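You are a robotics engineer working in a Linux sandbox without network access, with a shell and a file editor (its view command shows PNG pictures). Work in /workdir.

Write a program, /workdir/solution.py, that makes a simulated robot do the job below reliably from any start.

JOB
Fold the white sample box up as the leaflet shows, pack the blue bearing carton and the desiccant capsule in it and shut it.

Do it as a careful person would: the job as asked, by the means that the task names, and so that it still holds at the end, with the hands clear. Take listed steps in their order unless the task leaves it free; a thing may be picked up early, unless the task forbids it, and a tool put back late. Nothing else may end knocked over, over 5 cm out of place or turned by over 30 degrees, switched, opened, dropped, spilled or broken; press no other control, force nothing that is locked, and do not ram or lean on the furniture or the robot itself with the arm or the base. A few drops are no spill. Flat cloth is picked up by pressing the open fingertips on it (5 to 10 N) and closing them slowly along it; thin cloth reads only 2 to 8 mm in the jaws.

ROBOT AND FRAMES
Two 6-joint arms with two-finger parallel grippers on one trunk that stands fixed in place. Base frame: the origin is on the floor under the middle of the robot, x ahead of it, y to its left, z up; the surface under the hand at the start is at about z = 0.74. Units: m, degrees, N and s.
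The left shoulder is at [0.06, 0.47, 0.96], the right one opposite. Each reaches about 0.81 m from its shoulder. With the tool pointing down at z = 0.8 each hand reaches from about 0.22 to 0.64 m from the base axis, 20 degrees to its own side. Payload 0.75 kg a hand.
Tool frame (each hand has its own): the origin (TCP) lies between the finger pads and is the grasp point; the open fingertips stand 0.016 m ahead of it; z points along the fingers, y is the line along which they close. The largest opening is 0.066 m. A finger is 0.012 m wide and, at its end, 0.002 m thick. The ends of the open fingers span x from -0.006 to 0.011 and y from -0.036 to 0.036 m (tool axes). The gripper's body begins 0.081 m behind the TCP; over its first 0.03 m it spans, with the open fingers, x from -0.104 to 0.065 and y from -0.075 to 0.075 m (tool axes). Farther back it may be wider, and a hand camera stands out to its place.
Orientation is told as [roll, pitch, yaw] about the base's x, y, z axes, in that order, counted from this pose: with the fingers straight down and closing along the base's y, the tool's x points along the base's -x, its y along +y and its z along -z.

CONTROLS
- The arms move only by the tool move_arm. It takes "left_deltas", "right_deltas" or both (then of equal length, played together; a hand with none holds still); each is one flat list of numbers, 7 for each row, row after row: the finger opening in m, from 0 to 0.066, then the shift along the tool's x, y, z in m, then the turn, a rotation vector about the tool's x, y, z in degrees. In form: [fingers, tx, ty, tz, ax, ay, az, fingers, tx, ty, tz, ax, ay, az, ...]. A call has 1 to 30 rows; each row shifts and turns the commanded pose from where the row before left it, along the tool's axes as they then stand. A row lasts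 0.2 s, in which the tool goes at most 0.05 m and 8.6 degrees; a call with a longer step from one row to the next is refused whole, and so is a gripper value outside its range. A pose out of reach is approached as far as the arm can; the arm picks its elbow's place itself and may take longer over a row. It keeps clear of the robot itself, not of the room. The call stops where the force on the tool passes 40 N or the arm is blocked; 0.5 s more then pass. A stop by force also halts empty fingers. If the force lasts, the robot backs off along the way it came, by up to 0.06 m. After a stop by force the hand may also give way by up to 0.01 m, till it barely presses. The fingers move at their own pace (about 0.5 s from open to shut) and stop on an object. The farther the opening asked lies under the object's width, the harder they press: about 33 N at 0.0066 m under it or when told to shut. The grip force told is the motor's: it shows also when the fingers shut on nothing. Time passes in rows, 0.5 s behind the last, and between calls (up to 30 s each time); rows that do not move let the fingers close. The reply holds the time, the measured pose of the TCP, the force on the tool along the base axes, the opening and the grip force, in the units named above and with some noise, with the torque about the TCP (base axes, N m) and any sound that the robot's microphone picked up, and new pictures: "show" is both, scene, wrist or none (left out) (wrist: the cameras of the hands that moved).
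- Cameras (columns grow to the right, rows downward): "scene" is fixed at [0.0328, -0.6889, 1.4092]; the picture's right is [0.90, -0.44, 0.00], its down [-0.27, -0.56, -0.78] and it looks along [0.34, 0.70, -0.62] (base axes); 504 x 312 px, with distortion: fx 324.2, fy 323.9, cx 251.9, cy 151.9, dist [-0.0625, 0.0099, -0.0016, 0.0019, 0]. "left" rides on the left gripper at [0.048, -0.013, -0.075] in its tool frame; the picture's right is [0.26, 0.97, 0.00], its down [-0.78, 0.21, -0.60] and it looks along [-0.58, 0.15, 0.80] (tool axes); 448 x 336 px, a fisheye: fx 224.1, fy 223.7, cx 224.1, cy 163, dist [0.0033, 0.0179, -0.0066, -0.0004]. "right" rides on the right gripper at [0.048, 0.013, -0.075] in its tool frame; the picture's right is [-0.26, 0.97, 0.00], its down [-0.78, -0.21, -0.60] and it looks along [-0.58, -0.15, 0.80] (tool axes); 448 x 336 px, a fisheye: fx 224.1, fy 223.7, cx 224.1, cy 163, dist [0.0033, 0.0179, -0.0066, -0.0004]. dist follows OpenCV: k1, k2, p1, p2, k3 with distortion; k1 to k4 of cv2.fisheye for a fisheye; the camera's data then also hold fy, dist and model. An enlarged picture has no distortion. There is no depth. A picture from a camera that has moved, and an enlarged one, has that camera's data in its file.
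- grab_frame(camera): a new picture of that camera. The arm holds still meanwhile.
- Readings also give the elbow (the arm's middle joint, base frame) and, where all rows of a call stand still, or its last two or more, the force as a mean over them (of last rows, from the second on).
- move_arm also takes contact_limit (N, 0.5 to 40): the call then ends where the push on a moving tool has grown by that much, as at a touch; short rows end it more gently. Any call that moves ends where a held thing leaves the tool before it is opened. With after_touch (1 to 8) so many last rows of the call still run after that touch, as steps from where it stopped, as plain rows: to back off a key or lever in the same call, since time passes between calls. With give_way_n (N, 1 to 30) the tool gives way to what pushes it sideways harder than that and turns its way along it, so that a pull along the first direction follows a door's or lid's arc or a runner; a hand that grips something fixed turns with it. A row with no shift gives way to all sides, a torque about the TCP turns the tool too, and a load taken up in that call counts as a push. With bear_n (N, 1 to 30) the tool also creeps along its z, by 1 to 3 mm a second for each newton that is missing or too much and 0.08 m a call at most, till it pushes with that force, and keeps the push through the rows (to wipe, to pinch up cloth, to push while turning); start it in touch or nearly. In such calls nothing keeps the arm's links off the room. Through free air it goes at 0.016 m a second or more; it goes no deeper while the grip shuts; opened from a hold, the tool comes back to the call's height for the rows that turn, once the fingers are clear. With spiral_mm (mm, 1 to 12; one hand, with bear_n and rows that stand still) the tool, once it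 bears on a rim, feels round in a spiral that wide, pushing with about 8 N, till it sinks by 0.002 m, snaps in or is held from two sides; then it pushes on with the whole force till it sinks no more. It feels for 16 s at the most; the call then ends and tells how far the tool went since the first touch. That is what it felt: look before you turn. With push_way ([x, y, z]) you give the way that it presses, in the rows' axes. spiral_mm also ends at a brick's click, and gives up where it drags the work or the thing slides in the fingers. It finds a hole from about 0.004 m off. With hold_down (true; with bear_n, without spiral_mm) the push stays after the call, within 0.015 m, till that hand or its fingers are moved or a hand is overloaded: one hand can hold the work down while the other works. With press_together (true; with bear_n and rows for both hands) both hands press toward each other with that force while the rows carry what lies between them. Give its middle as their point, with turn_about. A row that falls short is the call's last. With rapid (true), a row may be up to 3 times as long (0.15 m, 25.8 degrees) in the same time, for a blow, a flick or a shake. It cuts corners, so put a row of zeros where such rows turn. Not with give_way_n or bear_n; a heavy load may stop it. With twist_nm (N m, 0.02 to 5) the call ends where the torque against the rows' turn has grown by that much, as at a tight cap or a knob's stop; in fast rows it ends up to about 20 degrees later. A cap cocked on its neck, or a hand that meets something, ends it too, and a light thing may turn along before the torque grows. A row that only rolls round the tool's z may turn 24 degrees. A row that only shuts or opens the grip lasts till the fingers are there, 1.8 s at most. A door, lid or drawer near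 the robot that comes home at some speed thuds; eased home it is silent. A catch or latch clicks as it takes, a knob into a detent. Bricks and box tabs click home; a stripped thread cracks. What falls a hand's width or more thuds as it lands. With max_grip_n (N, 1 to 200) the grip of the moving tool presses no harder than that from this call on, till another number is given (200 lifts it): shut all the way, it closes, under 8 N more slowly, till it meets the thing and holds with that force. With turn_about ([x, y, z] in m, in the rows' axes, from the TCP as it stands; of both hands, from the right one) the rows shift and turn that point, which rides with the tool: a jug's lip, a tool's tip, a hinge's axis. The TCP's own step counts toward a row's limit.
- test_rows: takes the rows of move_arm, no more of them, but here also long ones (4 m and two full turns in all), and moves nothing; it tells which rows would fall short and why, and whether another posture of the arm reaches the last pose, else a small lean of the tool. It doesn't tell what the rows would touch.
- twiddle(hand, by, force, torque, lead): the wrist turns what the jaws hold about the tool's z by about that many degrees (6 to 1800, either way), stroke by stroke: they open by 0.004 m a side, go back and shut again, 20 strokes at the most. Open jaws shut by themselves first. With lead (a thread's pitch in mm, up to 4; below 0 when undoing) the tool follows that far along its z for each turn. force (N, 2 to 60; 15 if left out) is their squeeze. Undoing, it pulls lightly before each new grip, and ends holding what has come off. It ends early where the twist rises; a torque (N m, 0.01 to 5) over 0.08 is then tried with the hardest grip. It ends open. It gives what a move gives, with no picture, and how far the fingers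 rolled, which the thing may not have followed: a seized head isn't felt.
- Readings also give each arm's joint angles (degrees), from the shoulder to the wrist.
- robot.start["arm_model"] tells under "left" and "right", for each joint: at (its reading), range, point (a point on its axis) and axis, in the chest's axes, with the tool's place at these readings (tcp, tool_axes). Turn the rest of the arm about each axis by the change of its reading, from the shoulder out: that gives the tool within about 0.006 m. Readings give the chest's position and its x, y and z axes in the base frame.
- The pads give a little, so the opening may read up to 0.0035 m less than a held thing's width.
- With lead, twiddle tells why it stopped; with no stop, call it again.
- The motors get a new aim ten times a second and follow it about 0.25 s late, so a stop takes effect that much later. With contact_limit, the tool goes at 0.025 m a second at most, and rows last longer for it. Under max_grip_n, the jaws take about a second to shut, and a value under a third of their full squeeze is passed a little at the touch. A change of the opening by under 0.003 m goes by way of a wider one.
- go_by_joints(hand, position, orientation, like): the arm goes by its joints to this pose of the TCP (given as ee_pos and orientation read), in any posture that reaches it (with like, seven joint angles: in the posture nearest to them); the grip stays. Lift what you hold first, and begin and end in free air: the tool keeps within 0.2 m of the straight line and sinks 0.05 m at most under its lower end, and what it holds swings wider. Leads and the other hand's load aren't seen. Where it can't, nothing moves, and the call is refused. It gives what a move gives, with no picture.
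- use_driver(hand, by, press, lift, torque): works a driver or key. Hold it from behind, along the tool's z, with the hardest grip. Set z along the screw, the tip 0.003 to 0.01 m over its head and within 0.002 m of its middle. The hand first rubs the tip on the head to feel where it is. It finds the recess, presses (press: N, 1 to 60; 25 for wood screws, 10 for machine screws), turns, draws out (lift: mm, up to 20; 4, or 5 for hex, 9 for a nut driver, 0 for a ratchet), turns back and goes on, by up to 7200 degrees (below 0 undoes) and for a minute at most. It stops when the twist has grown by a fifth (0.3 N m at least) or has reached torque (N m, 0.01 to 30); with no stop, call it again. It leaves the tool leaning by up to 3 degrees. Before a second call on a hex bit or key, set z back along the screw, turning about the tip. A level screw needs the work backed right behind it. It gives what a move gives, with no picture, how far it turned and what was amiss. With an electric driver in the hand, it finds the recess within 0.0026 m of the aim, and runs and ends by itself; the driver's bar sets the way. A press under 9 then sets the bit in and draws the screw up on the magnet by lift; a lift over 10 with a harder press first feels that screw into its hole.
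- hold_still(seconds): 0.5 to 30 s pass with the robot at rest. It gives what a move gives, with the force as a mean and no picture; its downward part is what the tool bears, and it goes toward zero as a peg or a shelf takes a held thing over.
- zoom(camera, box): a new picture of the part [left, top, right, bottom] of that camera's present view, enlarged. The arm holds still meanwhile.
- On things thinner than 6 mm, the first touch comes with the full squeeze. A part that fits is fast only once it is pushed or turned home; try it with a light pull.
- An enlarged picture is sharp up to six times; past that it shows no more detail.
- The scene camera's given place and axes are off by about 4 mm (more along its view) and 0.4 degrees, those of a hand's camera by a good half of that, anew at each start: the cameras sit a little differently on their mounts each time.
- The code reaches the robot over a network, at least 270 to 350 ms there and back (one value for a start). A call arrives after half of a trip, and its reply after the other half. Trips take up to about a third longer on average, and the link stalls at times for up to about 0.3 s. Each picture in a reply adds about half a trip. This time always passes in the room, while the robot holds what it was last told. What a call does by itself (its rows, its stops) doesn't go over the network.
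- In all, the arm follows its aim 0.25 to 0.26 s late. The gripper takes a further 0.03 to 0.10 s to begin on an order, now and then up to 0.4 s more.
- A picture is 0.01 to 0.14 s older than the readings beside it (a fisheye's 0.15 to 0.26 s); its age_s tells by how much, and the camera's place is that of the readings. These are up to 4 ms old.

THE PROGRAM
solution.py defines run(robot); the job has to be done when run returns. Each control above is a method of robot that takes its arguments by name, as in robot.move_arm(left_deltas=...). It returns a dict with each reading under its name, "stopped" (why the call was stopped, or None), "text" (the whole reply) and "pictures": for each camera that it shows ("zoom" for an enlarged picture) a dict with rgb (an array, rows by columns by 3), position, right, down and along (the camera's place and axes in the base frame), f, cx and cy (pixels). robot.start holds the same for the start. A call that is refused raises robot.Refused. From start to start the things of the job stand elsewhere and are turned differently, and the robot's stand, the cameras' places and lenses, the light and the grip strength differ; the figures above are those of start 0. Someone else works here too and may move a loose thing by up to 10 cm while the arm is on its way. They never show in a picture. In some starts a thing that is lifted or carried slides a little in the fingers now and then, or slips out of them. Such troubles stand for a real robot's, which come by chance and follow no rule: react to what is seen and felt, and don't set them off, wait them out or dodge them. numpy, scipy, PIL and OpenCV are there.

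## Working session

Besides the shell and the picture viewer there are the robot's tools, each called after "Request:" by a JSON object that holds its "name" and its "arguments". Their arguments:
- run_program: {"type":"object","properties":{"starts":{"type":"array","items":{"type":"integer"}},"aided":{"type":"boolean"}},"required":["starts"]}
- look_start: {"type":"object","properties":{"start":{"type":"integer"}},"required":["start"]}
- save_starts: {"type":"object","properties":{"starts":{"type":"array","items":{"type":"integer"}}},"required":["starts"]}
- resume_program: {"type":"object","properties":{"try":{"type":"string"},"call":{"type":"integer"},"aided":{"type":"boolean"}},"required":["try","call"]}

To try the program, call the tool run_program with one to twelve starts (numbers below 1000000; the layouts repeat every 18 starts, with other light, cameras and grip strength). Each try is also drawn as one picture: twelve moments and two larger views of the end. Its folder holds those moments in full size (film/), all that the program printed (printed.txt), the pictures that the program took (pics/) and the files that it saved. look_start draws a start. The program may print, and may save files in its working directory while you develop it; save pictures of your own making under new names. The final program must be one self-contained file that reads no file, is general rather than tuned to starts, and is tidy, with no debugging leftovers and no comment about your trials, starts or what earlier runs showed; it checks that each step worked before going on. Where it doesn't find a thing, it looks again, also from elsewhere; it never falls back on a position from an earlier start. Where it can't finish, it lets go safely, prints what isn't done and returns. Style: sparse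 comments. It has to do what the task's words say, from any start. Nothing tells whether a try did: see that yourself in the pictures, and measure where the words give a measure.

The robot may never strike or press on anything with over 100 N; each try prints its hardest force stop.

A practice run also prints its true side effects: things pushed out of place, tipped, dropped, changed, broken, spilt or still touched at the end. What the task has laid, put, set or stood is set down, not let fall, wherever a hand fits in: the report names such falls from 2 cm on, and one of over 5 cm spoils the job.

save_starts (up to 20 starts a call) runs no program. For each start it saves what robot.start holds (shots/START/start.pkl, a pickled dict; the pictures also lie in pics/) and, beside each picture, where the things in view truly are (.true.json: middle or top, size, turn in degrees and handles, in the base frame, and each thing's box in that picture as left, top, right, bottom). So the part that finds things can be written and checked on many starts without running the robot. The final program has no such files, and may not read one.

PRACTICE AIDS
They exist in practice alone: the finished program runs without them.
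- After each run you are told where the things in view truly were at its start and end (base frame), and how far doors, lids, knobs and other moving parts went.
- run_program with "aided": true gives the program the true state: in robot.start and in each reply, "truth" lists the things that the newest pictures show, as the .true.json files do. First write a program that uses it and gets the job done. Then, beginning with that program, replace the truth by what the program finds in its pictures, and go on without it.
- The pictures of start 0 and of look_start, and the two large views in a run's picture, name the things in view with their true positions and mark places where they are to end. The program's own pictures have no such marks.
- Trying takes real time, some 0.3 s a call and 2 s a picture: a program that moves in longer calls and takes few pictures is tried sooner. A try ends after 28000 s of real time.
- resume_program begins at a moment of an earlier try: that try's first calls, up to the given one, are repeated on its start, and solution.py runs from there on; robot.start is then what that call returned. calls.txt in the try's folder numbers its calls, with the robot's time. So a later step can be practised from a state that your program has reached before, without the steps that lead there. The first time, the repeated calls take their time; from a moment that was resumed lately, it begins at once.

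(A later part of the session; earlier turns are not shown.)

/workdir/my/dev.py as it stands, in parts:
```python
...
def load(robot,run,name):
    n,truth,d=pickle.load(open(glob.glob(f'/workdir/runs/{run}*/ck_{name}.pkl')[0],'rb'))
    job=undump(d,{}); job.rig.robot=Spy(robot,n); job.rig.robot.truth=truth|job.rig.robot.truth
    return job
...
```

```bash
cd /workdir; ls; wc -l src/*.py my/*.py; cat src/10_kin.py src/20_model.py
```

```text
build.py
my
pics
runs
shots
solution.py
src
start0
  102 src/10_kin.py
  107 src/20_model.py
  189 src/30_cam.py
   33 src/35_hand.py
  121 src/40_robot.py
   39 my/boxm.py
   21 my/cal.py
   27 my/cal2.py
   91 my/dev.py
   26 my/e1.py
   12 my/e2.py
   15 my/e3.py
   58 my/fit0.py
   19 my/geo.py
   24 my/hys.py
   17 my/hys2.py
   41 my/kin.py
   15 my/leaf.py
   12 my/lib.py
   37 my/mock.py
   14 my/mont.py
   26 my/t.py
   12 my/tab.py
   15 my/tab2.py
   20 my/v.py
 1093 total
"""Fold the sample box as its leaflet shows, pack the carton and the capsule, and shut it."""
import cv2
import numpy as np
from scipy.ndimage import map_coordinates
from scipy.spatial.transform import Rotation as Rot

MM = 0.001
DEG = np.pi / 180
TABLE = 0.74
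OPEN = 0.066
HANDS = ("left", "right")
EX, EY, EZ = np.eye(3)


class Trouble(Exception):
    pass


# ---------------------------------------------------------------- geometry

def vec(*v):
    return np.array(v, float)


def unit(v):
    return np.asarray(v, float) / (np.linalg.norm(v) + 1e-12)


def rx(a):
    c, s = np.cos(a), np.sin(a)
    return np.array([[1, 0, 0], [0, c, -s], [0, s, c]])


def ry(a):
    c, s = np.cos(a), np.sin(a)
    return np.array([[c, 0, s], [0, 1, 0], [-s, 0, c]])


def rz(a):
    c, s = np.cos(a), np.sin(a)
    return np.array([[c, -s, 0], [s, c, 0], [0, 0, 1]])


def rotation(v):
    return cv2.Rodrigues(np.asarray(v, float))[0]


def rotvec(R):
    return Rot.from_matrix(R).as_rotvec()


def wrap(a, period=2 * np.pi):
    return (a + period / 2) % period - period / 2


DOWN = np.diag([-1.0, 1.0, -1.0])


def aim(yaw, lean_x=0.0, lean_y=0.0):
    """Tool axes: turned by yaw, the fingers then swung toward +x and +y (all in degrees)."""
    return rotation(vec(lean_y, -lean_x, 0) * DEG) @ rz(yaw * DEG) @ DOWN


# ---------------------------------------------------------------- arm kinematics

UPPER, FORE, WRIST = np.hypot(0.06, 0.3), 0.3, 0.2
UPPER_BEND = np.arctan2(0.06, 0.3)
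LINK_TO_TOOL = np.array([[0, 0, 1.0], [0, 1, 0], [-1, 0, 0]])
SHOULDER = {"left": vec(0.06, 0.47, 0.96), "right": vec(0.06, -0.47, 0.96)}
JOINT_RANGE = np.array([[-170, 170], [-100, 66], [17, 174], [-170, 170], [6, 122], [-170, 170]]) * DEG


def forward(hand, q):
    """TCP, tool axes, and the axis and a point of each joint."""
    A = rz(q[0])
    shoulder = SHOULDER[hand]
    elbow = shoulder + (A @ ry(q[1] + UPPER_BEND))[:, 2] * UPPER
    B = A @ ry(q[1] + q[2] - np.pi / 2)
    wrist = elbow + B[:, 0] * FORE
    C = B @ rx(q[3])
    D = C @ ry(q[4])
    axes = np.array([A[:, 2], A[:, 1], A[:, 1], B[:, 0], C[:, 1], D[:, 0]])
    points = np.array([shoulder, shoulder, elbow, wrist, wrist, wrist])
    return wrist + D[:, 0] * WRIST, D @ rx(q[5]) @ LINK_TO_TOOL, axes, points


def inverse(hand, p, R):
    """Joint angles with the elbow up; the arm is stretched toward a pose that is too far."""
    d = p - R[:, 2] * WRIST - SHOULDER[hand]
    heading, out = np.arctan2(d[1], d[0]), np.hypot(d[0], d[1])
    span = np.clip(np.hypot(out, d[2]), 0.05, UPPER + FORE - 1e-6)
    lift = np.arctan2(out, d[2]) - np.arccos((UPPER ** 2 + span ** 2 - FORE ** 2) / (2 * UPPER * span)) - UPPER_BEND
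    bend = np.pi - np.arccos((UPPER ** 2 + FORE ** 2 - span ** 2) / (2 * UPPER * FORE)) + UPPER_BEND
    M = (rz(heading) @ ry(lift + bend - np.pi / 2)).T @ R @ LINK_TO_TOOL.T
    return vec(heading, lift, bend, np.arctan2(M[1, 0], -M[2, 0]), np.arccos(np.clip(M[0, 0], -1, 1)),
               np.arctan2(M[0, 1], M[0, 2]))


def in_range(q):
    return bool(np.all(q >= JOINT_RANGE[:, 0]) and np.all(q <= JOINT_RANGE[:, 1]))


# ---------------------------------------------------------------- the blank
# Box frame: origin on the table under the middle of the floor panel, y toward the rolled front wall,
# x toward the "far" side wall. Outlines are in mm, anticlockwise.

HALF = 1.4 * MM


def mirrored(points):
    return [(-x, y) for x, y in points[::-1]]


def both_halves(points):
    return points + mirrored(points)


def make_panels():
    """name: (parent, point on the hinge, hinge axis, outline)"""
    panels = {
        "floor": (None, (0, 0), (1, 0), both_halves([(76.5, -81.6), (76.5, 81.6)])),
        "front": ("floor", (0, 81.6), (1, 0), both_halves([(76.5, 81.6), (77.8, 87.7), (77.8, 131.7), (73.6, 131.7)])),
        "top": ("front", (0, 130.7), (1, 0), both_halves([(73.6, 131.7), (73.5, 137.4)])),
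        "inner": ("top", (0, 137.4), (1, 0), both_halves(
            [(73.5, 137.4), (70.7, 185.9), (59.7, 185.9), (57.5, 188.9), (26.6, 188.9), (24.2, 185.9)])),
        "back": ("floor", (0, -81.6), (-1, 0), both_halves([(72.4, -131.2), (76.2, -131.2), (76.2, -81.6)])),
        "lid": ("back", (0, -130.7), (-1, 0), both_halves(
            [(67, -284.6), (72.4, -284.6), (72.4, -277.5), (72.4, -137.5), (72.4, -131.2)])),
        "flap": ("lid", (0, -283.6), (-1, 0), both_halves([(55.1, -324.7), (67, -284.6)])),
    }
    for side, s in (("far", 1), ("near", -1)):
        flip = list if s > 0 else mirrored
        panels[side] = ("floor", (76.5 * s, 0), (0, -s), flip(
            [(76.5, -79), (80.2, -79), (123.3, -79), (125.2, -79), (125.2, 79), (123.3, 79), (80.2, 79), (76.5, 79)]))
        panels[side + " front ear"] = (side, (0, 78.2), (1, 0), flip(
            [(80.2, 79), (123.3, 79), (123.3, 119.5), (113.4, 139.3), (80.2, 139.3)]))
        panels[side + " back ear"] = (side, (0, -78.2), (-1, 0), flip(
            [(80.2, -134.2), (113.3, -134.2), (123.3, -114.3), (123.3, -79), (80.2, -79)]))
        panels[side + " wing"] = ("lid", (71.9 * s, 0), (0, -s), flip(
            [(72.4, -277.5), (112.6, -261), (112.6, -181.8), (104.9, -166.2), (96.7, -153.5), (88, -144),
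             (80, -138.7), (72.4, -137.5)]))
    return {name: (parent, vec(*pivot, 0) * MM, vec(*axis, 0), np.array(outline) * MM)
            for name, (parent, pivot, axis, outline) in panels.items()}


PANELS = make_panels()
NAMES = list(PANELS)
HINGES = NAMES[1:]
SLOTS = [np.array([(a, 73.7), (a, 78.7), (b, 78.7), (b, 73.7)]) * MM for a, b in ((23.5, 60.6), (-60.6, -23.5))]


def within(outline, p):
    return cv2.pointPolygonTest((outline / MM).astype(np.float32), (float(p[0] / MM), float(p[1] / MM)), False) > 0


def sample_edges(step=4 * MM):
    """Points along all outlines: panel, place, outward normal, and the panel across a crease (-1 at a cut)."""
    found = []
    for k, name in enumerate(NAMES):
        for outline in [PANELS[name][3]] + (SLOTS if name == "floor" else []):
            for a, b in zip(outline, np.roll(outline, -1, 0)):
                length = np.linalg.norm(b - a)
                if length < 7 * MM:
                    continue
                along = (b - a) / length
                out = vec(along[1], -along[0])
                n = max(1, int((length - 3 * MM) / step))
                for s in (np.arange(n) + 0.5) / n * (length - 3 * MM) + 1.5 * MM:
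                    p = a + s * along
                    across = [j for j, m in enumerate(NAMES) if j != k and within(PANELS[m][3], p + out * 0.6 * MM)]
                    found.append((k, [*p, 0], [*out, 0], across[0] if across else -1))
    return [np.array(column) for column in zip(*found)]


EDGE_PANEL, EDGE_POINT, EDGE_OUT, EDGE_ACROSS = sample_edges()


class Box:
    """Place of the box on the table and the angle of each crease (degrees)."""

    def __init__(self, x=0.0, y=0.0, yaw=0.0, angles=None):
        self.x, self.y, self.yaw = x, y, yaw
        self.angles = dict.fromkeys(HINGES, 0.0) | (angles or {})

    def copy(self, angles=None):
        return Box(self.x, self.y, self.yaw, self.angles | (angles or {}))

    @property
    def R(self):
        return rz(self.yaw)

    def at(self, x, y, z):
        """A point given in mm in the box frame, in the base frame."""
        return vec(self.x, self.y, TABLE) + self.R @ vec(x, y, z) * MM

    def local(self, p):
        return self.R.T @ (p - vec(self.x, self.y, TABLE)) / MM

    def frames(self):
        """For each panel, what carries a point of the flat blank's mid-plane to the base frame."""
        frames = {"floor": (self.R, vec(self.x, self.y, TABLE + HALF))}
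        for name in HINGES:
            parent, pivot, axis, _ = PANELS[name]
            R, t = frames[parent]
            turn = rotation(axis * self.angles[name] * DEG)
            frames[name] = (R @ turn, t + R @ (pivot - turn @ pivot))
        return frames
```

```bash
cd /workdir; cat src/30_cam.py src/35_hand.py src/40_robot.py
```

```text
# ---------------------------------------------------------------- cameras

class View:
    """A picture with its lens and the camera's pose (columns of R: right, down, along)."""

    def __init__(self, picture):
        self.rgb = np.asarray(picture["rgb"])
        self.size = vec(self.rgb.shape[1], self.rgb.shape[0])
        self.focal = vec(picture["f"], picture.get("fy", picture["f"]))
        self.centre = vec(picture["cx"], picture["cy"])
        self.model, self.dist = picture.get("model"), picture.get("dist")
        self.told_p = np.array(picture["position"], float)
        self.told_R = Rot.from_matrix(np.array([picture[k] for k in ("right", "down", "along")]).T).as_matrix()
        self.p, self.R = self.told_p, self.told_R
        self.hand = self.q = None
        self.white = cv2.GaussianBlur(self.rgb.min(2).astype(np.float32), (0, 0), 0.6)

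    def lens(self, c):
        x, y, z = c[..., 0], c[..., 1], c[..., 2]
        if self.model == "fisheye":
            r = np.hypot(x, y) + 1e-12
            t = np.minimum(np.arctan2(r, z), 1.5)
            k, t2 = self.dist, t * t
            s = t * (1 + t2 * (k[0] + t2 * (k[1] + t2 * (k[2] + t2 * k[3])))) / r
            a, b = x * s, y * s
        else:
            z = np.maximum(z, 1e-3)
            a, b = x / z, y / z
            if self.dist is not None:
                k1, k2, p1, p2, k3 = self.dist
                r2 = np.minimum(a * a + b * b, 2.0)
                g = 1 + r2 * (k1 + r2 * (k2 + r2 * k3))
                a, b = (a * g + 2 * p1 * a * b + p2 * (r2 + 2 * a * a),
                        b * g + p1 * (r2 + 2 * b * b) + 2 * p2 * a * b)
        return np.stack([a, b], -1) * self.focal + self.centre

    def project(self, points):
        return self.lens((points - self.p) @ self.R)

    def rays(self, pixels):
        d = (np.asarray(pixels, float).reshape(-1, 2) - self.centre) / self.focal
        if self.model == "fisheye":
            r = np.hypot(d[:, 0], d[:, 1]) + 1e-12
            t, k = r.copy(), self.dist
            for _ in range(8):
                t2 = t * t
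                t = r / (1 + t2 * (k[0] + t2 * (k[1] + t2 * (k[2] + t2 * k[3]))))
            c = np.c_[d * (np.sin(t) / r)[:, None], np.cos(t)]
        else:
            if self.dist is not None:
                d = cv2.undistortPoints(d[:, None], np.eye(3), np.asarray(self.dist, float))[:, 0]
            c = np.c_[d, np.ones(len(d))]
        return c @ self.R.T

    def on_plane(self, pixels, z):
        d = self.rays(pixels)
        return self.p + d * ((z - self.p[2]) / np.minimum(d[:, 2], -1e-3))[:, None]

    def shows(self, pixels, margin=3):
        ok = np.all((pixels > margin) & (pixels < self.size - 1 - margin), -1)
        if self.model == "fisheye":
            ok &= np.linalg.norm((pixels - self.centre) / self.focal, axis=-1) < 1.03
        return ok

    def sample(self, pixels, image=None):
        image = self.white if image is None else image
        return map_coordinates(image, [pixels[..., 1], pixels[..., 0]], order=1, mode="nearest")


def image_normals(view, points, along, outward):
    pixels = view.project(points)
    t = view.project(points + along * 1e-4) - pixels
    n = np.stack([t[:, 1], -t[:, 0]], 1) / (np.linalg.norm(t, axis=1)[:, None] + 1e-12)
    return pixels, n * np.where(((view.project(points + outward * 1e-4) - pixels) * n).sum(1) < 0, -1, 1)[:, None]


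def steepest_fall(view, pixels, normals, reach):
    """Along each normal: offset of the steepest fall in whiteness, and the values before and behind it."""
    steps = np.arange(-reach - 3, reach + 3.01, 0.5)
    line = pixels[:, None] + steps[None, :, None] * normals[:, None]
    value = view.sample(line)
    fall = value[:, :-4] - value[:, 4:]
    i, k = np.arange(len(pixels)), fall[:, 4:-4].argmax(1) + 4
    a, b, c = fall[i, k - 1], fall[i, k], fall[i, k + 1]
    offset = steps[k + 2] + 0.5 * np.clip(0.5 * (a - c) / np.minimum(a - 2 * b + c, -1e-6), -1, 1)
    ok = view.shows(line[:, 0]) & view.shows(line[:, -1]) & (b >= a) & (b >= c)
    return offset, value[i, k - 1], value[i, k + 7], b * ok


def jacobian(f, x, steps):
    base = f(x)
    return base, np.stack([(f(x + np.eye(len(x))[k] * s) - base) / s for k, s in enumerate(steps)], -1)


def flat_outline(box):
    cut = EDGE_ACROSS < 0
    R, t = box.frames()["floor"]
    return (EDGE_POINT[cut] + EZ * HALF) @ R.T + t, EDGE_OUT[cut] @ R.T


def outline_score(view, white, inner, outer):
    """How well bright card inside and darker table outside bear out an outline, given in camera axes."""
    a, b = view.lens(inner), view.lens(outer)
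    ok = view.shows(a) & view.shows(b)
    a, b = [np.clip(np.rint(u), 0, view.size - 1).astype(int) for u in (a, b)]
    card, table = white[a[..., 1], a[..., 0]], white[b[..., 1], b[..., 0]]
    return (np.clip(card - table, -20, 40) * (ok & (table > 0.25 * card))).sum(-1)


def locate_camera(view, box, spread):
    """Moves the view's pose onto the flat blank's outline; gives the information matrix of the fit, or None."""
    points, out = flat_outline(box)
    white = cv2.GaussianBlur(view.white, (0, 0), 1.5)
    inner, outer = [(points[::4] + out[::4] * d - view.p) @ view.R for d in (-6 * MM, 6 * MM)]
    grid, rolls = np.arange(-spread, spread + 0.1, 0.6), np.arange(-spread, spread + 0.1, 2.0)
    turns = Rot.from_rotvec(np.stack(np.meshgrid(grid, grid, rolls), -1).reshape(-1, 3) * DEG).as_matrix()
    view.R = view.R @ turns[outline_score(view, white, inner @ turns, outer @ turns).argmax()]
    p0, R0 = view.p, view.R
    weak = np.diag(1 / vec(*[0.03] * 3, *[0.2] * 3) ** 2)
    for reach in (8, 6, 4, 3, 2, 2, 2):
        pixels, normals = image_normals(view, points, np.cross(EZ, out), out)
        offset, card, table, fall = steepest_fall(view, pixels, normals, reach)
        ok = (fall > 12) & (table > 0.22 * card) & (card > 110)
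        if ok.sum() < 80:
            return None
        P, n = points[ok], normals[ok]
        _, J = jacobian(lambda x: (view.lens((P - view.p - x[:3]) @ rotation(x[3:]) @ view.R) * n).sum(1),
                        np.zeros(6), [1e-5] * 6)
        x, r = np.zeros(6), offset[ok]
        drift = np.r_[view.p - p0, rotvec(view.R @ R0.T)]
        for _ in range(6):
            w = 1 / (1 + ((r - J @ x) / max(0.4, reach / 5)) ** 2)
            info = (J.T * w) @ J
            x = np.linalg.solve(info + weak, (J.T * w) @ r - weak @ drift)
        view.p, view.R = view.p + x[:3], rotation(x[3:]) @ view.R
    return info if (np.abs(r - J @ x) < 0.6).sum() > max(80, 0.7 * len(r)) else None


class Calibration:
    """Offsets of the joints' readings and of the cameras' mounts, fitted to sightings of the flat blank."""

    ARM_PRIOR = np.r_[vec(1.5, 1, 1, 3, 2.5, 3) * DEG, [2.5 * MM] * 3, [0.3 * DEG] * 3]
    PRIOR = np.r_[ARM_PRIOR, ARM_PRIOR, [7 * MM] * 3, [0.5 * DEG] * 3]
    FLOOR = np.diag(np.r_[[0.3 * MM] * 3, [0.04 * DEG] * 3] ** 2)

    def __init__(self):
        self.x = np.zeros(30)
        self.sightings = []

    def part(self, hand, x=None):
        x = self.x if x is None else x
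        return {"left": x[:12], "right": x[12:24], None: x[24:]}[hand]

    def offsets(self, hand):
        return self.part(hand)[:6]

    def camera(self, view, x=None):
        c = self.part(view.hand, x)
        if view.hand is None:
            return view.told_p + c[:3], rotation(c[3:]) @ view.told_R
        p0, R0 = forward(view.hand, view.q)[:2]
        p, R = forward(view.hand, view.q + c[:6])[:2]
        return p + R @ (R0.T @ (view.told_p - p0) + c[6:9]), R @ rotation(c[9:]) @ R0.T @ view.told_R

    def place(self, view):
        view.p, view.R = self.camera(view)
        return view

    def add(self, view, box, info):
        """Takes in a camera pose found against the box, and corrects the offsets and the box."""
        weight = np.linalg.cholesky(np.linalg.inv(np.linalg.inv(info + np.eye(6)) * 0.5 ** 2 + self.FLOOR)).T
        turn = np.kron(np.eye(2), box.R)
        self.sightings.append((view, box.local(view.p) * MM, box.R.T @ view.R, weight @ turn))
        x = np.r_[self.x, box.x, box.y, box.yaw]
        for _ in range(3):
            r, J = jacobian(self.misfit, x, [1e-6] * 33)
            x = x - np.linalg.lstsq(J, r, rcond=None)[0]
        self.x, (box.x, box.y, box.yaw) = x[:30], x[30:]
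        return np.abs(self.misfit(x)[-6:]).max()

    def misfit(self, x):
        box, out = Box(*x[30:]), [x[:30] / self.PRIOR]
        for view, seen_p, seen_R, weight in self.sightings:
            p, R = self.camera(view, x[:30])
            turn = cv2.Rodrigues(box.R.T @ R @ seen_R.T)[0][:, 0]
            out.append(weight @ np.r_[box.local(p) * MM - seen_p, turn])
        return np.concatenate(out)


# ---------------------------------------------------------------- the shape of the arms

def block(x0, x1, y0, y1, z0, z1):
    return np.array([(x, y, z) for x in (x0, x1) for y in (y0, y1) for z in (z0, z1)], float)


FINGER = np.array([(x, y, z) for z, xs, ys in ((16, (-2.5, 7.5), (0, 2)), (-41, (-27, 27), (4, 24)),
                                               (-51, (-27, 27), (4.5, 25.5))) for x in xs for y in ys])
FINGER_ROOT = block(-20, 20, 5, 25.5, -81, -51)
BODY = [np.r_[block(-20, 20, -76, 76, -104, -76), block(-34, 34, -20, 20, -104, -98)],
        block(-24, 24, -22, 22, -160, -104),
        block(-24, 24, -32, 32, -225, -160),
        np.r_[block(-107, -100, -22, 22, -122, -95), block(-70, -62, -22, 22, -138, -113)],
        block(-70, -24, -12, 12, -138, -122)]
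LENS = block(38, 64, -13, 13, -92, -66)


def hand_parts(hand, gap):
    """Convex pieces of a hand in its tool frame; the first two are the fingers."""
    sides = [(part + EY * gap / MM / 2) * vec(1, s, 1) for part in (FINGER, FINGER_ROOT) for s in (1, -1)]
    return [part * MM for part in sides + BODY + [LENS + EY * (13 if hand == "right" else -13)]]


def arm_parts(hand, q, gap):
    p, R, axes, points = forward(hand, q)
    parts = [part @ R.T + p for part in hand_parts(hand, gap)]
    for a, b in ((points[2], points[3]), (points[1], points[2])):
        along = unit(b - a)
        frame = np.array([along, axes[1], np.cross(along, axes[1])])
        parts.append(block(-0.03, np.linalg.norm(b - a) + 0.02, -0.04, 0.04, -0.035, 0.035) @ frame + a)
    return parts


# ---------------------------------------------------------------- moving the arms

TIP = vec(2.0, 0, 16.0) * MM
PLAY = vec(0.08, 0.7, 0.45, 0.15, 0.25, 0.22) * DEG
SAG = vec(0, 0.28, 0.08, 0.25, 0, -0.05) * DEG
STIFFNESS = vec(45, 230, 200, 12, 37, 10)


class Pose:
    """Where the point between the fingertips is to be, the tool's axes, the opening and the push (N)."""

    def __init__(self, p, R, gap, force=(0, 0, 0)):
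        self.p, self.R, self.gap, self.force = np.array(p, float), R, gap, np.array(force, float)

    def but(self, **changes):
        return Pose(**(vars(self) | changes))

    def shifted(self, d):
        return self.but(p=self.p + d)

    def toward(self, other, t):
        return Pose(self.p + (other.p - self.p) * t, rotation(rotvec(other.R @ self.R.T) * t) @ self.R,
                    self.gap + (other.gap - self.gap) * t, self.force + (other.force - self.force) * t)


class Arm:
    """Turns true poses into rows, allowing for the readings' offsets and the joints' play and softness."""

    def __init__(self, hand, calibration, reply):
        self.hand, self.calibration = hand, calibration
        self.read(reply)
        self.sag = SAG.copy()
        self.resync()

    def read(self, reply):
        h = self.hand
        self.told = (np.array(reply[h + "_ee_pos"]),
                     Rot.from_euler("xyz", reply[h + "_orientation"], degrees=True).as_matrix() @ DOWN)
        self.q = inverse(h, *self.told)
        self.gap, self.force = reply[h + "_finger_gap"], np.array(reply[h + "_ft_force"])

    def resync(self):
        self.commanded = self.told
        self.lag = np.zeros(6)
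        self.wanted = self.q
        self.goal = self.pose

    @property
    def pose(self):
        p, R = forward(self.hand, self.q + self.calibration.offsets(self.hand))[:2]
        return Pose(p + R @ TIP, R, self.gap)

    def joints(self, pose):
        return inverse(self.hand, pose.p - pose.R @ TIP, pose.R) - self.calibration.offsets(self.hand)

    def reaches(self, pose):
        return in_range(self.joints(pose))

    def row(self, pose):
        q = self.joints(pose)
        if not in_range(q):
            raise Trouble(f"the {self.hand} hand cannot reach {pose.p.round(3)}")
        self.lag = np.clip(self.lag + 3 * (q - self.wanted), -PLAY, PLAY)
        _, _, axes, points = forward(self.hand, q)
        give = np.cross(axes, pose.p - points) @ pose.force / STIFFNESS
        p, R = forward(self.hand, q + self.lag - self.sag + give)[:2]
        p0, R0 = self.commanded
        shift, turn = R0.T @ (p - p0), rotvec(R0.T @ R)
        scale = min(1.0, 0.048 / (np.linalg.norm(shift) + 1e-9), 8.4 * DEG / (np.linalg.norm(turn) + 1e-9))
        shift, turn = shift * scale, turn * scale
        self.commanded, self.wanted, self.goal = (p0 + R0 @ shift, R0 @ rotation(turn)), q, pose
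        return [float(v) for v in (np.clip(pose.gap, 0, OPEN), *shift, *turn / DEG)]

    def learn(self):
        """After a move through free air: takes up a share of what the joints fell short by."""
        self.sag += 0.4 * np.clip(self.q - self.wanted, -0.6 * DEG, 0.6 * DEG)


class Rig:
    def __init__(self, robot):
        self.robot = robot
        self.calibration = Calibration()
        self.arms = {h: Arm(h, self.calibration, robot.start) for h in HANDS}
        self.left, self.right = self.arms["left"], self.arms["right"]

    def take(self, reply):
        for arm in self.arms.values():
            arm.read(reply)
        return reply

    def move(self, step=30.0, turn=7.0, rest=0, free=False, **paths):
        """Takes each named hand through its poses, by at most step mm and turn degrees a row."""
        paths = {h: path if isinstance(path, list) else [path] for h, path in paths.items()}
        rows = {h: [] for h in paths}
        for k in range(max(map(len, paths.values()))):
            legs = {h: (self.arms[h].goal, path[min(k, len(path) - 1)]) for h, path in paths.items()}
            n = int(np.ceil(max(max(np.linalg.norm(b.p - a.p) / MM / step, np.linalg.norm(b.force - a.force) / 4,
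                                    np.linalg.norm(rotvec(b.R @ a.R.T)) / DEG / turn, 0.5)
                                for a, b in legs.values()) - 1e-6))
            for h, (a, b) in legs.items():
                rows[h] += [self.arms[h].row(a.toward(b, (i + 1) / n)) for i in range(n)]
        for h in paths:
            rows[h] += [self.arms[h].row(self.arms[h].goal) for _ in range(rest)]
        for first in range(0, len(next(iter(rows.values()))), 30):
            reply = self.take(self.robot.move_arm(**{h + "_deltas": sum(r[first:first + 30], []) for h, r in rows.items()}))
            if reply["stopped"]:
                for h in paths:
                    self.arms[h].resync()
                raise Trouble(reply["stopped"])
        if free:
            for h in paths:
                self.arms[h].learn()
        return reply

    def view(self, camera, picture=None):
        view = View(picture or self.robot.grab_frame(camera=camera)["pictures"][camera])
        if camera in HANDS:
            view.hand, view.q = camera, self.arms[camera].q
        return self.calibration.place(view)
```

```bash
cd /workdir; cat my/dev.py my/e1.py my/e2.py my/mock.py build.py my/lib.py
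```

```text
# dev helpers (appended by build.py in practice only)
import pickle, os, glob, time
np.set_printoptions(suppress=True, precision=3, linewidth=200)
TRUTH={'front':'front wall','top':'wall top','inner':'inner wall','back':'back wall','lid':'lid','flap':'lid flap','far':'left side','near':'right side','far front ear':'left front ear','near front ear':'right front ear','far back ear':'left back ear','near back ear':'right back ear','far wing':'left lid wing','near wing':'right lid wing'}
SHORT={'front':'F','top':'T','inner':'I','back':'B','lid':'L','flap':'Fl','far':'far','near':'near','far front ear':'fFE','near front ear':'nFE','far back ear':'fBE','near back ear':'nBE','far wing':'fW','near wing':'nW'}
class Spy:
    def __init__(s, robot, n0=0):
        s.r=robot; s.start=robot.start; s.Refused=robot.Refused; s.n=n0; s.truth={}; s.fresh={}; s.clock=0; s.pics=[]; s.note(robot.start)
    def note(s, r):
        s.clock=r.get('clock',s.clock)
        if r.get('truth'):
            s.fresh={t['name']:t for t in r['truth']}; s.truth.update(s.fresh)
    def __getattr__(s, name):
        f=getattr(s.r,name)
        def g(**k):
            r=f(**k); s.n+=1; s.note(r); s.last=r
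            for key in r:
                if 'sound' in key or 'heard' in key or 'short' in key or 'click' in key: print('   ##',key,r[key] if not isinstance(r[key],dict) else '')
            return r
        return g
def true_box(spy):
    T=spy.truth; b=T['white sample box']; yaw=wrap((b['yaw']-180)*DEG)
    est=[]
    for n,full in TRUTH.items():
        t=spy.fresh.get('white sample box '+full)
        if t and n in('front','back','top','inner','lid','flap','far','near'):
            a=PANELS[n][2]; est.append(wrap(np.arctan2(t['axis'][1],t['axis'][0])-np.arctan2(a[1],a[0])-yaw))
    if est: yaw+=np.clip(np.mean(est),-.5*DEG,.5*DEG)
    return Box(b['centre'][0],b['centre'][1],yaw,{n:T['white sample box '+f]['now'] for n,f in TRUTH.items() if 'white sample box '+f in T})
def say_truth(spy):
    b=true_box(spy); t=spy.truth['white sample box']
    return f"[{spy.n}|{spy.clock:.0f}s] box {b.x:.3f} {b.y:.3f} z{t['centre'][2]:.3f} {b.yaw/DEG:.1f} tilt{t['tilt']} "+' '.join(f"{SHORT[n]}={a:.0f}"+('' if 'white sample box '+TRUTH[n] in spy.fresh else '?') for n,a in b.angles.items() if abs(a)>=1)
def save(job,name):
    spy=job.rig.robot; job.rig.robot=None
    pickle.dump((spy.n,spy.truth,dump(job)),open(f'ck_{name}.pkl','wb')); job.rig.robot=spy
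    print('CHECKPOINT',name,os.path.basename(os.getcwd()),'call',spy.n)
def dump(o,memo=None):
    memo={} if memo is None else memo
    if isinstance(o,(list,tuple)): return type(o)(dump(v,memo) for v in o)
    if isinstance(o,dict): return {k:dump(v,memo) for k,v in o.items()}
    if type(o).__name__ in globals() and hasattr(o,'__dict__') and not callable(o):
        if id(o) not in memo:
            memo[id(o)]=d={'__class__':type(o).__name__}; d.update({k:dump(v,memo) for k,v in vars(o).items() if not(type(o).__name__=='View' and isinstance(v,np.ndarray) and v.size>5000)})
        return memo[id(o)]
    return o
def undump(o,memo):
    if isinstance(o,(list,tuple)): return type(o)(undump(v,memo) for v in o)
    if isinstance(o,dict):
        if '__class__' not in o: return {k:undump(v,memo) for k,v in o.items()}
        if id(o) not in memo:
            c=globals()[o['__class__']]; memo[id(o)]=x=c.__new__(c); x.__dict__.update({k:undump(v,memo) for k,v in o.items() if k!='__class__'})
        return memo[id(o)]
    return o
def load(robot,run,name):
    n,truth,d=pickle.load(open(glob.glob(f'/workdir/runs/{run}*/ck_{name}.pkl')[0],'rb'))
    job=undump(d,{}); job.rig.robot=Spy(robot,n); job.rig.robot.truth=truth|job.rig.robot.truth
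    return job
def snap(job,label,cams=(),zoom=True):
    spy=job.rig.robot; k=len(spy.pics)
    if zoom:
        v=job.scene; c=job.box.at(0,0,30); u=v.project(c); r=0.21*v.focal[0]/np.linalg.norm(c-v.p)
        b=np.clip([u[0]-r,u[1]-r*.62,u[0]+r,u[1]+r*.62],0,[503,311,503,311])
        p=spy.zoom(camera='scene',box=[int(x) for x in b])['pictures']['zoom']; spy.pics.append((label,p['rgb']))
    for c in cams: spy.pics.append((label,spy.grab_frame(camera=c)['pictures'][c]['rgb']))
    print(label,say_truth(spy) if spy.truth else '')
def tips(job):
    out=''
    for h,a in job.rig.arms.items():
        out+=f" {h[0]}:{job.box.local(a.pose.p).round(1)} e{(job.box.R.T@(a.pose.p-a.goal.p)/MM).round(1)} g{a.gap/MM:.1f} F{(job.box.R.T@a.force).round()}"
    return out
def sheet(spy,cols=4):
    if not spy.pics: return
    ims=spy.pics[-16:]; rows=(len(ims)+cols-1)//cols; M=np.zeros((rows*313,cols*450,3),np.uint8)
    for k,(l,im) in enumerate(ims):
        s=min(450/im.shape[1],313/im.shape[0]); im=cv2.resize(im[...,::-1],None,fx=s,fy=s,interpolation=cv2.INTER_AREA)[:313,:450]; r,c=divmod(k,cols)
        M[r*313:r*313+im.shape[0],c*450:c*450+im.shape[1]]=im; cv2.putText(M,l,(c*450+3,r*313+15),0,0.55,(0,0,255),2)
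    cv2.imwrite('sheet.png',M); cv2.imwrite('/workdir/my/sheet.png',M)
def run(robot):
    import traceback
    global SPY
    SPY=None
    try: experiment(robot)
    except Exception: print(traceback.format_exc()[-700:])
    if SPY: sheet(SPY)
class Job: pass
def resume(robot,run,name):
    global SPY
    job=load(robot,run,name); SPY=job.rig.robot
    return job,job.rig,job.box
def finger(p,R,gap,s,force=(0,0,0)):
    return Pose(p-R[:,1]*s*gap/2,R,gap,force)
class Job: pass
def experiment(robot):
    global SPY
    SPY=spy=Spy(robot); job=Job(); job.rig=rig=Rig(spy); job.box=box=true_box(spy); cal=rig.calibration
    job.scene=rig.view('scene',robot.start['pictures']['scene'])
    def sight(v,spread):
        t=time.time(); info=locate_camera(v,box,spread)
        print(v.hand,None if info is None else cal.add(v,box,info),round(time.time()-t,2),np.array([box.x,box.y,box.yaw/DEG]))
    sight(job.scene,2); sight(rig.view('right',robot.start['pictures']['right']),8)
    for h,s,o in (('right',-1,'left'),('left',1,'right')):
        rig.move(free=True,**{o:Pose([0.3,-s*0.33,0.95],aim(0),OPEN)})
        for i,(x,y,z,yaw,lx,ly) in enumerate([(0.33,0.05,0.9,0,0,20),(0.3,0.1,0.87,50,-10,10),(0.33,0.03,0.87,-30,15,25),(0.36,0.02,0.85,60,-25,25),(0.33,0.1,0.88,20,22,-5)]):
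            rig.move(free=True,rest=1,**{h:Pose([x,box.y*.5+s*y,z],aim(-s*yaw,lx,-s*ly),OPEN)})
            print(tips(job)); sight(rig.view(h),8 if i==0 else 2)
    print(true_box(spy).__dict__)
    for h in HANDS: print(h,cal.part(h)[:6]/DEG,cal.part(h)[6:9]/MM,cal.part(h)[9:]/DEG)
    rig.move(free=True,left=Pose([0.33,0.15,0.85],aim(0,0,-25),0),right=Pose([0.3,-0.2,0.85],aim(90,0,10),0))
    save(job,'cal')
    rig.move(free=True,left=Pose(box.at(0,30,25),box.R@aim(0,0,-35),0))
    print(tips(job))
    for z in (15,10,7,5,3):
        rig.move(step=3,left=Pose(box.at(0,30,z),box.R@aim(0,0,-35),0)); print(z,tips(job))
    for f in (3,6,9,12,15,10):
        rig.move(step=3,rest=2,left=rig.left.goal.but(force=[0,0,-f])); print(f,tips(job),(inverse('left',*rig.left.commanded)-rig.left.q)/DEG)
    snap(job,'hold',['left'])
    save(job,'hold')
def experiment(robot):
    job,rig,box=resume(robot,'008','hold')
    R=box.R@aim(90,8,15)
    f=lambda x,z,F=(0,0,0),g=0.06,R=R:finger(box.at(x,-10,z),R,g,1,box.R@vec(*F))
    rig.move(free=True,right=[f(-133,100),f(-133,20)]); print(tips(job))
    rig.move(step=5,right=[f(-133,1),f(-133,1,(0,0,-2))]); snap(job,'down',['right']); print(tips(job))
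    rig.move(step=2,right=[f(-125,1.5,(0,0,-1)),f(-125,1.5,(3,0,-1))]); snap(job,'push'); print(tips(job))
    for a in (10,20,35,50):
        r=48
        rig.move(step=2,right=f(-76.5-r*np.cos(a*DEG),1.5+r*np.sin(a*DEG),(3*np.cos(a*DEG),0,0))); snap(job,f'a{a}'); print(tips(job))
    snap(job,'end',['right','left'],False)
    save(job,'lift')
# kinematic dry run: python3 my/mock.py START [run ckpt]
import sys,pickle,json,runpy,os,numpy as np
from scipy.spatial.transform import Rotation as Rot
os.makedirs('/tmp/mock',exist_ok=True); os.chdir('/tmp/mock')
G=runpy.run_path('/workdir/solution.py'); G=G['run'].__globals__
s=int(sys.argv[1])
class Mock:
    class Refused(Exception): pass
    def __init__(m):
        m.start=pickle.load(open(f'/workdir/shots/{s}/start.pkl','rb'))
        m.truth=list({t['name']:t for c in ['scene','left','right'] for t in json.load(open(f'/workdir/shots/{s}/pics/000_{c}.true.json'))['things']}.values())
        m.start['truth']=m.truth; m.r={k:v for k,v in m.start.items() if k!='pictures'}
        m.P={h:(np.array(m.r[h+'_ee_pos']),Rot.from_euler('xyz',m.r[h+'_orientation'],degrees=True).as_matrix()@G['DOWN']) for h in G['HANDS']}
    def move_arm(m,**k):
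        for h in G['HANDS']:
            if h+'_deltas' in k:
                p,R=m.P[h]
                for row in np.reshape(k[h+'_deltas'],(-1,7)): p=p+R@row[1:4]; R=R@G['rotation'](np.radians(row[4:]))
                m.P[h]=p,R; m.r[h+'_ee_pos']=p; m.r[h+'_orientation']=Rot.from_matrix(R@G['DOWN']).as_euler('xyz',degrees=True); m.r[h+'_finger_gap']=row[0]; n=len(k[h+'_deltas'])/7
        m.r['clock']+=n*.2+.85
        return dict(m.r)
    def hold_still(m,seconds): return dict(m.r)
    def grab_frame(m,camera): return {'pictures':{camera:m.start['pictures'][camera]}}
    def zoom(m,camera,box): return {'pictures':{'zoom':m.start['pictures'][camera]}}
m=Mock()
G['locate_camera']=lambda *a:None
G['sheet']=lambda *a:None
if 'load' in G:
    ld=G['load']
    def load(robot,*a):
        tr=m.start.pop('truth'); m.r.pop('truth'); job=ld(robot,*a)
        for h,arm in job.rig.arms.items():
            m.P[h]=arm.commanded; m.r[h+'_ee_pos']=arm.told[0]; m.r[h+'_orientation']=Rot.from_matrix(arm.told[1]@G['DOWN']).as_euler('xyz',degrees=True)
        return job
    G['load']=load
G['Arm'].learn=lambda s:None
G['run'](m)
import sys,glob
s=''.join(open(f).read() for f in sorted(glob.glob('/workdir/src/*.py')))
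if len(sys.argv)>1:
    s+='\n'+open('/workdir/my/dev.py').read()+'\n'+open(sys.argv[1]).read()
open('/workdir/solution.py','w').write(s.rstrip()+'\n')
compile(s,'solution.py','exec')
import glob,sys,pickle,json
exec(''.join(open(f).read() for f in sorted(glob.glob('/workdir/src/*.py'))))
np.set_printoptions(suppress=True, precision=3, linewidth=200)
sys.path.insert(0,'/workdir/my')
from mont import mont
def start(s): return pickle.load(open(f'/workdir/shots/{s}/start.pkl','rb'))
def truth(s): return {t['name']:t for c in ['scene','left','right'] for t in json.load(open(f'/workdir/shots/{s}/pics/000_{c}.true.json'))['things']}
def tbox(s):
    b=truth(s)['white sample box']; return Box(*b['centre'][:2],wrap((b['yaw']-180)*DEG))
def ortho(v,z,x0=0.0,x1=0.8,y0=-0.65,y1=0.55,res=0.003):
    Y,X=np.meshgrid(np.arange(y1,y0,-res),np.arange(x1,x0,-res)); uv=v.project(np.stack([X,Y,0*X+z],-1)).astype(np.float32)
    return cv2.remap(v.rgb[...,::-1],uv[...,0],uv[...,1],cv2.INTER_LINEAR)
```

```bash
cd /workdir; ls runs pics start0/pics my; ls runs/008_start8; python3 -c "
import json
for t in json.load(open('shots/10/pics/000_scene.true.json'))['things']: print(json.dumps(t)[:330])
"
```

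```text
my:
__pycache__
a.png
b.png
blank.png
boxm.py
cal.pkl
cal.py
cal10.pkl
cal2.py
dev.py
e1.py
e2.py
e3.py
fit0.py
geo.py
hys.py
hys2.py
kin.py
leaf.py
lib.py
mock.py
mont.py
sheet.png
t.py
tab.py
tab2.py
v.py

pics:

runs:
002_start0
003_start7
004_start7
005_start10
006_start10
006_start8
007_start8
008_start8
009_start8
010_start8

start0/pics:
000_left.json
000_left.png
000_right.json
000_right.png
000_scene.json
000_scene.png
calls.txt
ck_cal.pkl
ck_hold.pkl
film
film.png
pics
printed.txt
sheet.png
solution.py
{"name": "white sample box", "centre": [0.42, -0.074, 0.741], "size": [0.153, 0.163, 0.003], "yaw": -180.0, "tilt": 0, "foot_top_z": [0.74, 0.743], "box": [221, 142, 294, 203]}
{"name": "blue bearing carton", "centre": [0.415, 0.257, 0.75], "size": [0.053, 0.053, 0.02], "yaw": 99.0, "tilt": 0, "foot_top_z": [0.74, 0.76]}
{"name": "white sample box inside", "top": [0.42, -0.075, 0.743], "size": [0.126, 0.126], "yaw": -180.0}
{"name": "desiccant capsule", "centre": [0.535, 0.115, 0.75], "size": [0.037, 0.037, 0.02], "yaw": -140.0, "tilt": 0, "foot_top_z": [0.74, 0.76], "box": [258, 108, 269, 120]}
{"name": "white sample box right side", "centre": [0.318, -0.074, 0.741], "moves": "turns", "axis": [-0.01, 1.0, 0.0], "pivot": [0.343, -0.074, 0.741], "now": -0.0, "shut_open": [90.0, 0.0], "box": [207, 160, 243, 209]}
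{"name": "white sample box inner wall", "centre": [0.419, 0.088, 0.741], "handles": [[0.419, 0.104, 0.741]], "moves": "turns", "axis": [1.0, 0.01, 0.0], "pivot": [0.419, 0.064, 0.741], "now": 0.0, "shut_open": [90.0, 0.0], "box": [211, 124, 258, 146]}
{"name": "white sample box right back ear", "centre": [0.319, -0.18, 0.741], "handles": [[0.324, -0.201, 0.741]], "moves": "turns", "axis": [-1.0, -0.01, 0.0], "pivot": [0.318, -0.152, 0.741], "now": 0.0, "shut_open": [90.0, 0.0], "box": [228, 202, 251, 225]}
{"name": "white sample box wall top", "centre": [0.419, 0.061, 0.741], "moves": "turns", "axis": [1.0, 0.01, 0.0], "pivot": [0.419, 0.057, 0.741], "now": -0.0, "shut_open": [90.0, 0.0], "box": [215, 130, 260, 147]}
{"name": "white sample box back wall", "centre": [0.42, -0.18, 0.741], "moves": "turns", "axis": [-1.0, -0.01, 0.0], "pivot": [0.42, -0.155, 0.741], "now": -0.0, "shut_open": [90.0, 0.0], "box": [244, 183, 303, 218]}
{"name": "white sample box front wall", "centre": [0.419, 0.033, 0.741], "moves": "turns", "axis": [1.0, 0.01, 0.0], "pivot": [0.419, 0.008, 0.741], "now": -0.0, "shut_open": [90.0, 0.0], "box": [215, 131, 268, 159]}
{"name": "white sample box right front ear", "centre": [0.318, 0.033, 0.741], "handles": [[0.322, 0.056, 0.741]], "moves": "turns", "axis": [1.0, 0.01, 0.0], "pivot": [0.317, 0.004, 0.741], "now": -0.0, "shut_open": [90.0, 0.0], "box": [202, 146, 220, 165]}
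{"name": "white sample box right lid wing", "centre": [0.33, -0.285, 0.741], "handles": [[0.316, -0.296, 0.741]], "moves": "turns", "axis": [-0.01, 1.0, 0.0], "pivot": [0.349, -0.281, 0.741], "now": 0.0, "shut_open": [90.0, 0.0], "box": [248, 219, 279, 268]}
{"name": "white sample box left front ear", "centre": [0.52, 0.034, 0.741], "handles": [[0.51, 0.057, 0.741]], "moves": "turns", "axis": [1.0, 0.01, 0.0], "pivot": [0.521, 0.005, 0.741], "now": -0.0, "shut_open": [90.0, 0.0], "box": [261, 126, 281, 142]}
{"name": "white sample box lid", "centre": [0.421, -0.281, 0.741], "moves": "turns", "axis": [-1.0, -0.01, 0.0], "pivot": [0.42, -0.204, 0.741], "now": 0.0, "shut_open": [90.0, 0.0], "box": [253, 197, 331, 269]}
{"name": "white sample box left side", "centre": [0.521, -0.073, 0.741], "moves": "turns", "axis": [0.01, -1.0, 0.0], "pivot": [0.496, -0.073, 0.741], "now": -0.0, "shut_open": [90.0, 0.0], "box": [268, 138, 308, 182]}
{"name": "white sample box left back ear", "centre": [0.521, -0.179, 0.741], "handles": [[0.511, -0.2, 0.741]], "moves": "turns", "axis": [-1.0, -0.01, 0.0], "pivot": [0.522, -0.151, 0.741], "now": 0.0, "shut_open": [90.0, 0.0], "box": [294, 176, 314, 197]}
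```

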